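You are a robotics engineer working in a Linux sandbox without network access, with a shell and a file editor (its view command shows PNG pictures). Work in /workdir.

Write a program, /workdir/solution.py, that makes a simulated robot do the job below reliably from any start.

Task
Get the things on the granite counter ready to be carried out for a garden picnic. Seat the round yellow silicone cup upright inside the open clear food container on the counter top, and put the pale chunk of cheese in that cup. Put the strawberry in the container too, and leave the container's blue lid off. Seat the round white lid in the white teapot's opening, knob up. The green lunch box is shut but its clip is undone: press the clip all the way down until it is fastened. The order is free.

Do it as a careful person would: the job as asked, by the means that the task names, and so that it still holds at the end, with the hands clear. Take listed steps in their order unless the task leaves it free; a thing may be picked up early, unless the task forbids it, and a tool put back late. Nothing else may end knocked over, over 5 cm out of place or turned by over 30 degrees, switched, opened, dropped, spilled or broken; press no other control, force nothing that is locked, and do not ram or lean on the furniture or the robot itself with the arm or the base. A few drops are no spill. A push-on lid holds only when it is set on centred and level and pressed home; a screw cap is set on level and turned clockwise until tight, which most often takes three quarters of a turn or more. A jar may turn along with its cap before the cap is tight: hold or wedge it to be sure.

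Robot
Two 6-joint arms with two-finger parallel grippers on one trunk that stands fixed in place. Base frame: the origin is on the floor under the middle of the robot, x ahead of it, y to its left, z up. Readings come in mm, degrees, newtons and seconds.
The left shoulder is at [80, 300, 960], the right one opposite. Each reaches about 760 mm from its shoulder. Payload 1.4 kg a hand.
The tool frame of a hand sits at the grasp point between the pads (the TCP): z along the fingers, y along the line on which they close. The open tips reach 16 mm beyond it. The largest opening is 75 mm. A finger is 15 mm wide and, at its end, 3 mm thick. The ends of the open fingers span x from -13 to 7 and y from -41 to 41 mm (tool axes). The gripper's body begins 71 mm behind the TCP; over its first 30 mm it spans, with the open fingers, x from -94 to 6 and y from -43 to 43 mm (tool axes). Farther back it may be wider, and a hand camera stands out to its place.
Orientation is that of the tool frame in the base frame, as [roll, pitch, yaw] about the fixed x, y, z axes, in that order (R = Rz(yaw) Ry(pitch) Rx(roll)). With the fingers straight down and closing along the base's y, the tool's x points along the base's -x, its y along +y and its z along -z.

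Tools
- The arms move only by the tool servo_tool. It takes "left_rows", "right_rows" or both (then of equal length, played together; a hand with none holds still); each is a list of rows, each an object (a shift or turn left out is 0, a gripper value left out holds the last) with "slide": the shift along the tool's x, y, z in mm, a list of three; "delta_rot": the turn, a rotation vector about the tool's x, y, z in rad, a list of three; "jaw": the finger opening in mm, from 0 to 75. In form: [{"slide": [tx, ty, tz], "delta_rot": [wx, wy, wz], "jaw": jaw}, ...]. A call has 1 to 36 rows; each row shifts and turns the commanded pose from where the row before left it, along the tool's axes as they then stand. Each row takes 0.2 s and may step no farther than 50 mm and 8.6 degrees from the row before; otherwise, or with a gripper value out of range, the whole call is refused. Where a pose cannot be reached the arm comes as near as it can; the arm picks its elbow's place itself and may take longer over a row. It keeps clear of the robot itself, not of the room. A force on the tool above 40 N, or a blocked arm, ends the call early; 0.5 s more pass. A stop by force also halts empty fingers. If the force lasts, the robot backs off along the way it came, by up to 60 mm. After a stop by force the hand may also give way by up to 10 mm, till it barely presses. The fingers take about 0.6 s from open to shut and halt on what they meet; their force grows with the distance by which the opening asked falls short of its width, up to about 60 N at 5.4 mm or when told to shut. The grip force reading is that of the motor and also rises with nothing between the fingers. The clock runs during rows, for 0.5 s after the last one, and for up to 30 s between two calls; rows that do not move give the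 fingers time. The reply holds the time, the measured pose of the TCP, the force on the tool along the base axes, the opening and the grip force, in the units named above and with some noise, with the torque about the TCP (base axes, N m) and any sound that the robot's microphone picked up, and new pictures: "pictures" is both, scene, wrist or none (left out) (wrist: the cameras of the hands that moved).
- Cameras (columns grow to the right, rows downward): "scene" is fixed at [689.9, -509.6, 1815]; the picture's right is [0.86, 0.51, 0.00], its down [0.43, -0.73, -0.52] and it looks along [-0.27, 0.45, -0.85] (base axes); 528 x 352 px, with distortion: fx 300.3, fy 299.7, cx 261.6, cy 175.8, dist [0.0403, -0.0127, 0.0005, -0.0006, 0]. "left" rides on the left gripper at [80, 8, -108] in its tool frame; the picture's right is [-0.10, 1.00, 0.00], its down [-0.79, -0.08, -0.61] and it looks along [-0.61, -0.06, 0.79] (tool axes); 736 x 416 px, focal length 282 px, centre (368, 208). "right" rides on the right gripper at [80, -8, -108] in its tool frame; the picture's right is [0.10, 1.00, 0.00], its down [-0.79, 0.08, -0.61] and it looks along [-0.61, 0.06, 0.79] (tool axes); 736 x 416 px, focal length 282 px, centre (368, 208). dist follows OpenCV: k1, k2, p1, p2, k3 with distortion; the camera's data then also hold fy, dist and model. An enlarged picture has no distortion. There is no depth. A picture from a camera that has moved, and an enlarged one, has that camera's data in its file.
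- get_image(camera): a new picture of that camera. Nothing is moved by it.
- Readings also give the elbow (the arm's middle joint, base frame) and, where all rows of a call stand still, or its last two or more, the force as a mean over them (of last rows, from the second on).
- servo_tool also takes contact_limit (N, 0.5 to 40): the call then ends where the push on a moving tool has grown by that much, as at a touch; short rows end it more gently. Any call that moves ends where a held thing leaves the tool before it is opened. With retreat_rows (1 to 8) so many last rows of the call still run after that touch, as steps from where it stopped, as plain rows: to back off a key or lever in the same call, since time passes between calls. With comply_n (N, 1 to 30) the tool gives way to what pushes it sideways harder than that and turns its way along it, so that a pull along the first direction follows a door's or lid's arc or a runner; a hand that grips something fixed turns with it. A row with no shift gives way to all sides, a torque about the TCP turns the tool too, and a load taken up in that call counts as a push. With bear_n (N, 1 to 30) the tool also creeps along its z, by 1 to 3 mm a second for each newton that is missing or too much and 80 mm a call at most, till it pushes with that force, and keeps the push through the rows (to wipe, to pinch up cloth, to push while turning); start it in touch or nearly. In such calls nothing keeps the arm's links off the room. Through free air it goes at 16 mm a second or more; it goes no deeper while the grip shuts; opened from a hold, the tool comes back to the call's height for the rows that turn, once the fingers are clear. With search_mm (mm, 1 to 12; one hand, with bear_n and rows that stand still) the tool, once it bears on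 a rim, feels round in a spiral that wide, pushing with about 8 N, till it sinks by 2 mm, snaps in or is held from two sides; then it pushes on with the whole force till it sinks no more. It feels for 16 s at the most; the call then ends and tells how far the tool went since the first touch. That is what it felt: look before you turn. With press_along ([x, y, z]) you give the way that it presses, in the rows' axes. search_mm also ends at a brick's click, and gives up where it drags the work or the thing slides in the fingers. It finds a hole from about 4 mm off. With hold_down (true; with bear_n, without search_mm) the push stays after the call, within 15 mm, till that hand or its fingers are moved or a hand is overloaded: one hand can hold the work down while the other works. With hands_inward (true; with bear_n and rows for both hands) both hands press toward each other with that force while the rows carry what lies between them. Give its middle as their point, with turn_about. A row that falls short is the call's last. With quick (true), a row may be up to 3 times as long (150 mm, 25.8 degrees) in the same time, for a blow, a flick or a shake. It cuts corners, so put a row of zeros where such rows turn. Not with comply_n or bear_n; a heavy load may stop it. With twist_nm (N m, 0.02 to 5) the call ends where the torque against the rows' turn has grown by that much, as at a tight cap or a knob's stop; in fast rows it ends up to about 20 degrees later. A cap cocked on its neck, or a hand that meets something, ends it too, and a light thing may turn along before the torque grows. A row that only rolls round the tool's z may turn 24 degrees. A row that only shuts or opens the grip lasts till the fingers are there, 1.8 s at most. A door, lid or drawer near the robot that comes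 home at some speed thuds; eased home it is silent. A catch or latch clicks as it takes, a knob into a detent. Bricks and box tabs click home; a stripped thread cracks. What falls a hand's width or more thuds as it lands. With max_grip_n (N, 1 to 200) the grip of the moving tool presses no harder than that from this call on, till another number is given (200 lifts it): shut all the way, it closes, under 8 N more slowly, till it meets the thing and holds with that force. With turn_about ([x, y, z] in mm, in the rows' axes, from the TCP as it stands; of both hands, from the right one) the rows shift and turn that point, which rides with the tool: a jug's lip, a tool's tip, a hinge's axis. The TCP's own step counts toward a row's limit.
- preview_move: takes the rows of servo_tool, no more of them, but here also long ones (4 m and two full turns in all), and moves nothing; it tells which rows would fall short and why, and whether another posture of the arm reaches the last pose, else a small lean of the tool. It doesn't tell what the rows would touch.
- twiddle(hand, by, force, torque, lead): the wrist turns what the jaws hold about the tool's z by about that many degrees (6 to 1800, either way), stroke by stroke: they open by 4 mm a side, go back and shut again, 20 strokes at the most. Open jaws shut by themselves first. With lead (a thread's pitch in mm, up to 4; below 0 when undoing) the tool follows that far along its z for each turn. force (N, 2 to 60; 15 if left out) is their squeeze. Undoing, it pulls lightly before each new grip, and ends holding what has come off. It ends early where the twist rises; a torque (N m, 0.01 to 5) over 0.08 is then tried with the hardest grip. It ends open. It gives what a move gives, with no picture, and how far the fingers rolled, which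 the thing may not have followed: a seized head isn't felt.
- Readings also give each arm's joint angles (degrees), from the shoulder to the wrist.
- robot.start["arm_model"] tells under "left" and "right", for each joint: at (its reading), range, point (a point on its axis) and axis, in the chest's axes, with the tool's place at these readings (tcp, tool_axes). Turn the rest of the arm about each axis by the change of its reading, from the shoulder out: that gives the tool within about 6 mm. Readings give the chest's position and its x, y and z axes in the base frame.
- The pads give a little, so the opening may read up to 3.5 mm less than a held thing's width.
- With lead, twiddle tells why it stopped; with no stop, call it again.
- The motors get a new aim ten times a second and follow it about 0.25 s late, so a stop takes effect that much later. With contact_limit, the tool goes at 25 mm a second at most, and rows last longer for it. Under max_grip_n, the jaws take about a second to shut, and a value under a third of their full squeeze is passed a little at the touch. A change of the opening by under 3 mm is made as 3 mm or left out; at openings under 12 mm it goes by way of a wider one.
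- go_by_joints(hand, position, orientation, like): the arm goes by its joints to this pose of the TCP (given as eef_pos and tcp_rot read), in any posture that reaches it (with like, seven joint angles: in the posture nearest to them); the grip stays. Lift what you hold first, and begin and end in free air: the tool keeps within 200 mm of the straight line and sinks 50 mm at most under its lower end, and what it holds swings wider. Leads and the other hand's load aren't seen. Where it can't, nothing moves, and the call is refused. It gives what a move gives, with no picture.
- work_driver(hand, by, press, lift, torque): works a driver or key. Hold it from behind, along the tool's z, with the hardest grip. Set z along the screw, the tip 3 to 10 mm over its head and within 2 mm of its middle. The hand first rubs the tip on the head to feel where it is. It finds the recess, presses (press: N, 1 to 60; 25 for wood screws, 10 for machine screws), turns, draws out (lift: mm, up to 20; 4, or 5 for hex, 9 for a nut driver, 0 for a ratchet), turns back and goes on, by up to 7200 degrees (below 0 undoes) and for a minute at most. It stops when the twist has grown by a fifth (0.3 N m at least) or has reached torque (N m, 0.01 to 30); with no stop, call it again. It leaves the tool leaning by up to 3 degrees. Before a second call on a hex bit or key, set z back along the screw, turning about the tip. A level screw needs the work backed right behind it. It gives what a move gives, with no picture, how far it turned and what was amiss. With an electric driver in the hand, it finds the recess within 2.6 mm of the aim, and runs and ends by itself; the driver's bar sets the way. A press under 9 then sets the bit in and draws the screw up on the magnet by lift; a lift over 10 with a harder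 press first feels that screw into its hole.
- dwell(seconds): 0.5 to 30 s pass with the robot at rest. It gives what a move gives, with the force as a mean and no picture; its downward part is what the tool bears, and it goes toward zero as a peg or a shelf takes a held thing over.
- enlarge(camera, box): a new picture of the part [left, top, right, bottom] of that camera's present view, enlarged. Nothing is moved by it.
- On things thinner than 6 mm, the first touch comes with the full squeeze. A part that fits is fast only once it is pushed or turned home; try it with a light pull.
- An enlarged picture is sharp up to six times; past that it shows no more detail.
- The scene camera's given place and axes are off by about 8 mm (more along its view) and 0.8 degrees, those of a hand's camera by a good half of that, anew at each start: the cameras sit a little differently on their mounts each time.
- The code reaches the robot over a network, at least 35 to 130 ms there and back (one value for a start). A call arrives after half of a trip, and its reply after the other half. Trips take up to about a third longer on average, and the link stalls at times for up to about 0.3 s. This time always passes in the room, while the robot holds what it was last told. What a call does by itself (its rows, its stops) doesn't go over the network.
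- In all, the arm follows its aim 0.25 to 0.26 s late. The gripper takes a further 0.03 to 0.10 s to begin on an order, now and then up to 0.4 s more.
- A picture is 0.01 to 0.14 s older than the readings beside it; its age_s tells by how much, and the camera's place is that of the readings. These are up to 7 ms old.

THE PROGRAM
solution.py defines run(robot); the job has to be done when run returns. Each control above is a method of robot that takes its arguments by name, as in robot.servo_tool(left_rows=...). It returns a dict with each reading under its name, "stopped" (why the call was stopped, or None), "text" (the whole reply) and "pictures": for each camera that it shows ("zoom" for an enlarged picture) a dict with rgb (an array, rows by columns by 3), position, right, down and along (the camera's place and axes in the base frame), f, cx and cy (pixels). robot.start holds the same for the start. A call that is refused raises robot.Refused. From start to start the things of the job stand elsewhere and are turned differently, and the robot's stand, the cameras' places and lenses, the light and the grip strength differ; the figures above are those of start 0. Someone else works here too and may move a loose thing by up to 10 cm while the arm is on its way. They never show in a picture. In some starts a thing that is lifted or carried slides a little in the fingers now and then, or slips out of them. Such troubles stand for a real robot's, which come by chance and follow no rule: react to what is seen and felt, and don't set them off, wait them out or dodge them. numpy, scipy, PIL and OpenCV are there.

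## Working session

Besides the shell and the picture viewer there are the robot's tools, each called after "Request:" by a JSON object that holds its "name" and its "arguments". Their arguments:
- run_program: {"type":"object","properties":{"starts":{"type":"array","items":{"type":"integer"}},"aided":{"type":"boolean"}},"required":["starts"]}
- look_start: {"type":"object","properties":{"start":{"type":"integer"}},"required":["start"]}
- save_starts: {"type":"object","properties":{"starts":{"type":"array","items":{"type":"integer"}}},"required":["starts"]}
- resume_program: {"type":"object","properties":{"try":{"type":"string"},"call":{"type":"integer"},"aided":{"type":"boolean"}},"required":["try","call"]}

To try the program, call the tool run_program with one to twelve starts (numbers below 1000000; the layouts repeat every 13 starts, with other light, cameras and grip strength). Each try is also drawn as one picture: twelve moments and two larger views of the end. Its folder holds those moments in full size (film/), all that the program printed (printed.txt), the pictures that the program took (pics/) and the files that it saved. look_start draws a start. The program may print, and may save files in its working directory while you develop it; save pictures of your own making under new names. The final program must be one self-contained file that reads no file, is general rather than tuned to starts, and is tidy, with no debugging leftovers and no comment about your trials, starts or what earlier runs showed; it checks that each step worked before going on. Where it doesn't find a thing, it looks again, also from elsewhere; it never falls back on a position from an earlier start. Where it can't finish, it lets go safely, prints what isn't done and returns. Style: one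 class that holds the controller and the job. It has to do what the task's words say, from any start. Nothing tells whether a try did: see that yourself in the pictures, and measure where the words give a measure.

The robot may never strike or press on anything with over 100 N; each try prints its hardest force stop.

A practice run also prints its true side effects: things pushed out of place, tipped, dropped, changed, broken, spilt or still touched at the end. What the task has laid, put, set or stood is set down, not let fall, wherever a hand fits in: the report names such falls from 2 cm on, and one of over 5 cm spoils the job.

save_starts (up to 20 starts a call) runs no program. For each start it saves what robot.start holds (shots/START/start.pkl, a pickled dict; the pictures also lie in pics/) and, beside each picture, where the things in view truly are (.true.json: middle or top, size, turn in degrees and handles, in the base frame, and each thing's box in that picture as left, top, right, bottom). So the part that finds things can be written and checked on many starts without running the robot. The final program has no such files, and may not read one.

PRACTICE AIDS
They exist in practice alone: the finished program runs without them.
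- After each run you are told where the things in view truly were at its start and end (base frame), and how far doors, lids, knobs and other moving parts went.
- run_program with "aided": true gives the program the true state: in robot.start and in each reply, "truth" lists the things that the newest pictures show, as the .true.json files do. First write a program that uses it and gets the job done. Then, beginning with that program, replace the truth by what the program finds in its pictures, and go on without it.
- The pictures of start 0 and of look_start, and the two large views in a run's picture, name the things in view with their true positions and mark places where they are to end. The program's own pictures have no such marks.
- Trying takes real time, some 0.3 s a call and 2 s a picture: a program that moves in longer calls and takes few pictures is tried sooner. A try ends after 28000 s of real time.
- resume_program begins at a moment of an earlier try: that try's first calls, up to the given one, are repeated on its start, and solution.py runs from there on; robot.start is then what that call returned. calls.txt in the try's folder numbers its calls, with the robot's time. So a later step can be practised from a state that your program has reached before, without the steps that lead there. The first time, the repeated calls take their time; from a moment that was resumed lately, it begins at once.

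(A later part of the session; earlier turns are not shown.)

```bash
cd /workdir; wc -l dev/core.py; sed -n 1,330p dev/core.py
```

```text
1627 dev/core.py
"""Gets the picnic things on the granite counter ready, by sight and touch."""
from contextlib import contextmanager, suppress
from types import SimpleNamespace

import cv2
import numpy as np
from scipy import ndimage, optimize
from scipy.spatial.transform import Rotation

TOP = 914.0                                    # height of the counter top, mm
FLOOR = 4.0                                    # and of the container's floor over it
UP = np.array([0.0, 0.0, 1.0])
SIDE = {'left': 1, 'right': -1}
OTHER = {'left': 'right', 'right': 'left'}

# The arm. Joints, in degrees: swing, shoulder, elbow, wrist pitch, lean, roll.
SHOULDER = {'left': np.array([60.0, 300, 960]), 'right': np.array([60.0, -300, 960])}
HUB, UPPER_ARM, FOREARM, WRIST, ELBOW_SET = 20.0, 264.0, 252.3, 73.8, 13.8
TOOL = np.array([44.1, 0, 166.7])
STIFFNESS = np.array([80, 80, 80, 10, 10, 10])  # of the joints, N m a radian
PLAY = np.array([.13, .04, 0, 0, .05, .03])     # of the joints' gears, degrees either way
PARK = (20, 5, 70, 86, 0, 0)
SURVEY = ((-5, 12, 62, 86, 0, 0), (-30, 15, 52, 86, 0, 0), (-15, 25, 25, 75, 0, 90),
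          (-10, 25, 25, 75, 0, -90), (-25, 32, 42, 80, 0, 0))
# Spread of an arm's errors: joints, base shift, base turn, tool shift, tool turn, sag.
ARM_SPREAD = np.array([1, 1, 1.5, 3, 2, 3, 10, 5, 5, .5, .7, .6, .7, .9, 2.5, .3, .4, 1.3, .7, .7, .7, .4])

# A finger in the tool frame: its thickness along z, and its back edge.
FINGER_Z = np.array([-62, -46, -40, -30, -20, -10, 0, 8, 16.0])
FINGER_THICK = np.array([23.5, 22.6, 20.1, 15.8, 11.5, 7.3, 5.5, 4, 2.5])
BACK_X = np.array([-94, -70, -40, -30, -20, -10, -4.0])
BACK_Z = np.array([-71, -55, -23, -10.9, 1.6, 10.4, 14.9])

# Maps of the counter top: cell to base frame, and size.
FINE, FINE_SIZE = np.array([[1.5, 0, 270], [0, 1.5, -650], [0, 0, 1]]), (480, 868)
COARSE, COARSE_SIZE = np.array([[4.0, 0, 270], [0, 4, -650], [0, 0, 1]]), (180, 326)
CELLS = np.dstack(np.meshgrid(*map(np.arange, COARSE_SIZE))) * COARSE[0, 0] + COARSE[:2, 2]


def turn(axis, degrees):
    """Rotation matrices about one coordinate axis."""
    a = np.radians(np.asarray(degrees, float))
    R = np.zeros(a.shape + (3, 3))
    i, j = (axis + 1) % 3, (axis + 2) % 3
    R[..., axis, axis] = 1
    R[..., i, i] = R[..., j, j] = np.cos(a)
    R[..., j, i] = np.sin(a)
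    R[..., i, j] = -np.sin(a)
    return R


def spin(degrees):
    """Rotation matrices from rotation vectors."""
    return Rotation.from_rotvec(np.array(degrees, float), degrees=True).as_matrix()


def unspin(R):
    return Rotation.from_matrix(R).as_rotvec(degrees=True)


def flip(R):
    return np.swapaxes(R, -1, -2)


def aimed(heading, tilt, roll=0):
    """The tool with its fingers tilted from straight down toward a heading."""
    return turn(2, heading) @ turn(1, 180 - np.asarray(tilt, float)) @ turn(2, roll)


def tilt_of(R):
    return np.degrees(np.arccos(np.clip(-R[..., 2, 2], -1, 1)))


def norm(v):
    return np.linalg.norm(v, axis=-1)


def links(hand, q):
    """Shoulder, elbow, wrist, hand root, and the tool's place and axes."""
    q = np.asarray(q, float)
    swing = turn(2, q[..., 0])
    shoulder = SHOULDER[hand] + swing[..., 0] * HUB
    elbow = shoulder + (swing @ turn(1, q[..., 1]))[..., 2] * UPPER_ARM
    wrist = elbow + (swing @ turn(1, q[..., 1] + q[..., 2] - ELBOW_SET))[..., 2] * FOREARM
    pitched = swing @ turn(1, q[..., 1:4].sum(-1))
    root = wrist + pitched[..., 2] * WRIST
    R = pitched @ turn(0, q[..., 4]) @ turn(2, q[..., 5])
    return shoulder, elbow, wrist, root, root + R @ TOOL, R


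def joints(hand, p, R):
    """The joint angles for a tool pose, and the mm of reach to spare."""
    root = p - R @ TOOL - SHOULDER[hand]
    swing = np.degrees(np.arctan2(root[..., 1], root[..., 0]))
    M = flip(turn(2, swing)) @ R
    lean = -np.degrees(np.arcsin(np.clip(M[..., 1, 2], -1, 1)))
    roll = np.degrees(np.arctan2(M[..., 1, 0], M[..., 1, 1]))
    pitch = (np.arctan2(M[..., 0, 2], M[..., 2, 2]) + 1) % (2 * np.pi) - 1
    out = norm(root[..., :2]) - HUB - WRIST * np.sin(pitch)
    up = root[..., 2] - WRIST * np.cos(pitch)
    span = np.hypot(out, up)
    bend = np.arccos(np.clip((span ** 2 - UPPER_ARM ** 2 - FOREARM ** 2) / (2 * UPPER_ARM * FOREARM), -1, 1))
    shoulder = np.degrees(np.arctan2(out, up) - np.arctan2(FOREARM * np.sin(bend), UPPER_ARM + FOREARM * np.cos(bend)))
    elbow = np.degrees(bend) + ELBOW_SET
    q = np.stack([swing, shoulder, elbow, np.degrees(pitch) - shoulder - elbow, lean, roll], -1)
    return q, UPPER_ARM + FOREARM - span


def bent_pose(hand, q, errors):
    """Where the tool truly is at these joint readings, given the arm's errors."""
    shoulder, elbow, wrist, root, _, R = links(hand, q)
    swing, weight = turn(2, q[..., 0]), root + R @ [30, 0, 70]
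    sag = np.zeros(q.shape)
    for i, (joint, axis, arm) in enumerate(((shoulder, 0, 400), (elbow, 0, 300), (wrist, 0, 120), (root, 1, 40))):
        sag[..., i + 1] = errors[18 + i] * ((weight - joint) * swing[..., axis]).sum(-1) / arm
    p, R = links(hand, q + errors[:6] + sag)[4:]
    base = spin(errors[9:12])
    p = (p + R @ errors[12:15] - SHOULDER[hand]) @ base.T + SHOULDER[hand] + errors[6:9]
    return p, base @ R @ spin(errors[15:18])


def shape(cue, profile, core=(0, 0), wall=0, top=(), extras=(), radius=0, heights=()):
    """A thing whose outside lies `profile` (offset, height) off a rectangle of half sides `core`.

    It holds its hull's points, a table of distances to it and balls (x, y, z, r) for what sticks out.
    `radius` and `heights` tell where its bulk is, `cue` which colour cue shows its outline.
    """
    profile = np.array(profile, float)
    a = np.linspace(0, np.pi / 2, 7 if core[0] else 13)
    hull = np.unique(np.vstack([np.c_[i * (core[0] + r * np.cos(a)), j * (core[1] + r * np.sin(a)), np.full(len(a), z)]
                                for r, z in profile for i in (1, -1) for j in (1, -1)]).round(3), axis=0)
    inside = np.maximum(profile[::-1] - [wall, 0], [0, wall]) if wall else np.reshape(top, (-1, 2))
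    section = np.vstack([[-200, -200], [profile[0, 0], -200], profile, inside])
    section = np.vstack([section, [-200, section[-1, 1]]])
    solid = cv2.fillPoly(np.zeros((640, 640), np.uint8), [((section + 100) * 2).round().astype(np.int32)], 1)
    distance = (ndimage.distance_transform_edt(1 - solid) - ndimage.distance_transform_edt(solid)) / 2
    extras = np.reshape(extras, (-1, 4))
    return SimpleNamespace(cue=cue, hull=hull, core=np.array(core), distance=distance, extras=extras,
                           rough=hull[::len(hull) // 40 + 1], extent=np.r_[norm(hull), norm(extras[:, :3]) + extras[:, 3]].max(),
                           radius=radius, heights=heights, yaws=range(0, 180, 10) if core[0] else (0,))


def distance_to(thing, local):
    """The distance of points, given in a thing's own frame, from that thing."""
    d = abs(local[..., :2]) - thing.core
    offset = norm(np.maximum(d, 0)) + np.minimum(d.max(-1), 0)
    cell = ((np.stack([local[..., 2], offset]) + 100) * 2 + .5).clip(0, 639).astype(int)
    distance = thing.distance[cell[0], cell[1]]
    for ball in thing.extras:
        distance = np.minimum(distance, norm(local - ball[:3]) - ball[3])
    return distance


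def standing(x, y, yaw=0.0, height=0.0):
    """The pose of a thing that stands level: the middle of its foot, its tilts about x and y, and its yaw."""
    return np.array([x, y, TOP + height, 0, 0, yaw])


def axes_of(at):
    return spin(at[..., 3:] * [1, 1, 0]) @ turn(2, at[..., 5])


def pose_of(p, A):
    """The pose of a thing at this place with these axes."""
    axis = np.cross(UP, A[:, 2])
    tilt = axis / (norm(axis) + 1e-9) * np.degrees(np.arctan2(norm(axis), A[2, 2]))
    rest = spin(-tilt) @ A
    return np.r_[p, tilt[:2], np.degrees(np.arctan2(rest[1, 0], rest[0, 0]))]


def placed(points, at):
    """A thing's points when it is at this pose, or at each of these."""
    return points @ flip(axes_of(at)) + at[..., None, :3]


def mapped(H, points):
    w = points @ H[:, :2].T + H[:, 2]
    return w[..., :2] / w[..., 2:]


def project(view, points):
    d = (points - view.p) @ view.C
    return d[..., :2] / np.maximum(d[..., 2:], 1) * view.K[0, 0] + view.K[:2, 2]


def plane_to_picture(view, height=0.0, nudge=None):
    """Homography from a level plane over the counter to the picture."""
    p, C = (view.p, view.C) if nudge is None else (view.p + nudge[:3], spin(nudge[3:]) @ view.C)
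    return view.K @ C.T @ np.array([[1, 0, -p[0]], [0, 1, -p[1]], [0, 0, TOP + height - p[2]]])


def sample(image, pixels):
    u = pixels.astype(np.float32)
    return cv2.remap(image, u[..., 0], u[..., 1], cv2.INTER_LINEAR)


def blur(image, sigma):
    return cv2.GaussianBlur(image.astype(np.float32), (0, 0), sigma)


def ramp(values, low, high):
    return np.clip((values - low) / (high - low), 0, 1).astype(np.float32)


THINGS = {
    'box': shape('green', [(10, 0), (14.5, 6.3), (14.5, 69.3), (12.7, 73.3)], core=(90.3, 54.4), radius=85, heights=(25, 60),
                 extras=[(x, y, 62, 14) for x in (-14, 0, 14) for y in (76, 92)] + [(x, 72, 48, 10) for x in (40, 60, 80)]),
    'cup': shape('yellow', [(21.4, 0), (33.8, 30.5)], wall=2, radius=26, heights=(12, 22)),
    'berry': shape('red', [(14 * np.sin(a), 11.7 - 11.7 * np.cos(a)) for a in np.linspace(.2, 2.94, 8)],
                   extras=[(0, 0, 18, 11)], radius=11, heights=(12,)),
    'cheese': shape('pale', [(1, 0), (2, 2), (2, 24), (1, 26)], core=(17, 14), radius=17, heights=(13,)),
    'teapot': shape('cool', [(45.4, 0), (52.9, 10), (60.7, 25), (67.9, 40), (71, 55), (70.2, 70), (66.3, 85), (63.3, 95),
                             (58.9, 104), (50, 111), (41.8, 117.8)], radius=55, heights=(25, 55, 85),
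                    extras=[(x, 0, z, r) for x, z, r in (
                        (88, 98, 9), (98, 95, 9), (106, 89, 9), (113, 80, 9), (116, 70, 9), (114, 60, 9), (108, 50, 9),
                        (91, 35, 9), (-90, 52, 17), (-99, 62, 14), (-104, 75, 12), (-108, 87, 11), (-116, 101, 9), (-124, 115, 8))]),
    'lid': shape('cool', [(37, 0), (43.8, 8.5), (42.8, 10.5), (30, 18), (12, 24)], radius=36, heights=(13,),
                 top=[(6, 26), (6, 30), (10, 33), (10, 37), (6, 40)]),
    'container': shape('cool', [(22, 0), (29, 50), (29, 57.5)], core=(34.5, 22.3), wall=3, radius=45, heights=(12, 45)),
}
CONTENTS = ('berry', 'cup', 'cheese')


def pinches(depth, *sites):
    """Tool poses in a thing's frame that close on sites (spot, normal, width), the tips so deep under the spot."""
    z = np.linspace(16, -60, 153)
    outline = np.r_[np.c_[0 * z + 6.5, 0 * z, z], np.c_[np.interp(z, BACK_Z, BACK_X), 0 * z, z], np.linspace([6.5, 0, 16], [-4, 0, 16], 22)]
    found = []
    for spot, normal, width in sites:
        normal = normal / norm(normal)
        down = normal * normal[2] - UP
        down /= norm(down)
        for angle in range(0, 86, 5):
            along, _, deep = turn(1, -angle) @ outline.T
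            section = along[abs(deep - deep.max() + depth) < .5]
            middle = [min((section.min() + section.max()) / 2, section.min() + 10), 0, deep.max() - depth]
            for y in (normal, -normal):
                R = np.c_[np.cross(y, down), y, down]
                found.append((spot - R @ middle, R @ turn(1, -angle), -down, width))
    p, R, out, width = map(np.array, zip(*found))
    return SimpleNamespace(p=p, R=R, out=out, width=width)


def handling(pinch, squeeze, wide, narrow, host=None, rest=0, spots=None, lean=0, over=0):
    """How a thing is moved: its pinches, their force and the jaws' play before and after them.

    It belongs in `host`, `rest` mm over its foot. It is carried `over` mm above that foot, and may be let go
    within the bounds `spots` of the host's frame, leaning by up to `lean` degrees.
    """
    return SimpleNamespace(**locals())


HANDLING = {
    'lid': handling(pinches(7, ([0, 0, 35], [0, 1, 0], 20)), 30, 24, 14,
                    'teapot', 109, ((0, 0), (0, 0), (110.5, 110.5)), 0, 135),
    'berry': handling(pinches(7, ([0, 0, 13], [0, 1, 0], 28)), 0, 24, 4,
                      'container', FLOOR, ((-40, 40), (-28, 28), (6, 18)), 10, 76),
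    'cup': handling(pinches(12, ([32.8, 0, 30.5], [.93, 0, -.37], 3)), 8, 22, 12,
                    'container', FLOOR, ((-23, 23), (-11, 11), (10.5, 16)), 5, 78),
    'cheese': handling(pinches(9, ([0, 0, 17], [0, 1, 0], 32), ([0, 0, 17], [1, 0, 0], 38)), 2.5, 24, 5,
                       'cup', 18, ((-2, 2), (-2, 2), (19, 27)), 10, 73),
    'container': handling(pinches(18, *[([x, 50 * s, 57.5], [0, s, -.1], 3) for x in (-22, 0, 22) for s in (1, -1)],
                                  *[([62 * s, 0, 57.5], [s, 0, -.1], 3) for s in (1, -1)]), 20, 22, 12)}


class Trouble(Exception):
    """Something is not as the plan needs it."""


class Picnic:
    """The controller of both arms and the job."""

    def __init__(self, robot):
        self.robot = robot
        self.reply = robot.start
        self.errors = {hand: np.zeros(len(ARM_SPREAD)) for hand in SIDE}
        self.lag = {hand: np.zeros(6) for hand in SIDE}
        self.fixes = {hand: [] for hand in SIDE}
        self.mount = {}
        self.white = {}
        self.texture = np.zeros(FINE_SIZE[::-1], np.float32)
        self.cover = np.zeros(FINE_SIZE[::-1], np.float32)
        self.edge = None
        self.at = {}
        self.doubted = set()
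        self.held = None
        self.home = None
        self.clicks = 0
        self.firmness = 27
        self.chance = np.random.default_rng(0)

    # ---------------------------------------------------------------- moving

    def reading(self, hand):
        """The tool's pose as the motors tell it."""
        roll, pitch, yaw = self.reply[hand + '_tcp_rot']
        return np.array(self.reply[hand + '_eef_pos'], float), turn(2, yaw) @ turn(1, pitch) @ turn(0, roll)

    def posture(self, hand):
        return joints(hand, *self.reading(hand))[0]

    def gap(self, hand):
        return self.reply[hand + '_finger_gap']

    def pose(self, hand):
        """The tool's true pose."""
        return bent_pose(hand, self.posture(hand) - self.lag[hand], self.errors[hand])

    def order_for(self, hand, p, R):
        """The pose to ask for so that the tool truly gets to (p, R)."""
        ask_p, ask_R = p, R
        for _ in range(3):
            q = joints(hand, ask_p, ask_R)[0]
            plain_p, plain_R = links(hand, q)[4:]
            true_p, true_R = bent_pose(hand, q, self.errors[hand])
            ask_p, ask_R = p + plain_p - true_p, R @ flip(true_R) @ plain_R
        return ask_p, ask_R

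    def play(self, hand, rows, **options):
        """Send rows; tells whether they ran to their end."""
        for i in range(0, len(rows), 36):
            q = self.posture(hand)
            self.reply = self.robot.servo_tool(**{hand + '_rows': rows[i:i + 36]}, **options)
            self.lag[hand] = np.clip(self.lag[hand] + self.posture(hand) - q, -PLAY, PLAY)
            self.clicks += any(line.startswith('heard') and 'click' in line for line in self.reply['text'].splitlines())
            stop = self.reply['stopped']
            if stop and ('left the tool' not in stop or self.held and not self.feels_held()):
                raise Trouble(stop)
            if stop or 'out of reach' in self.reply['text']:
                return False
```

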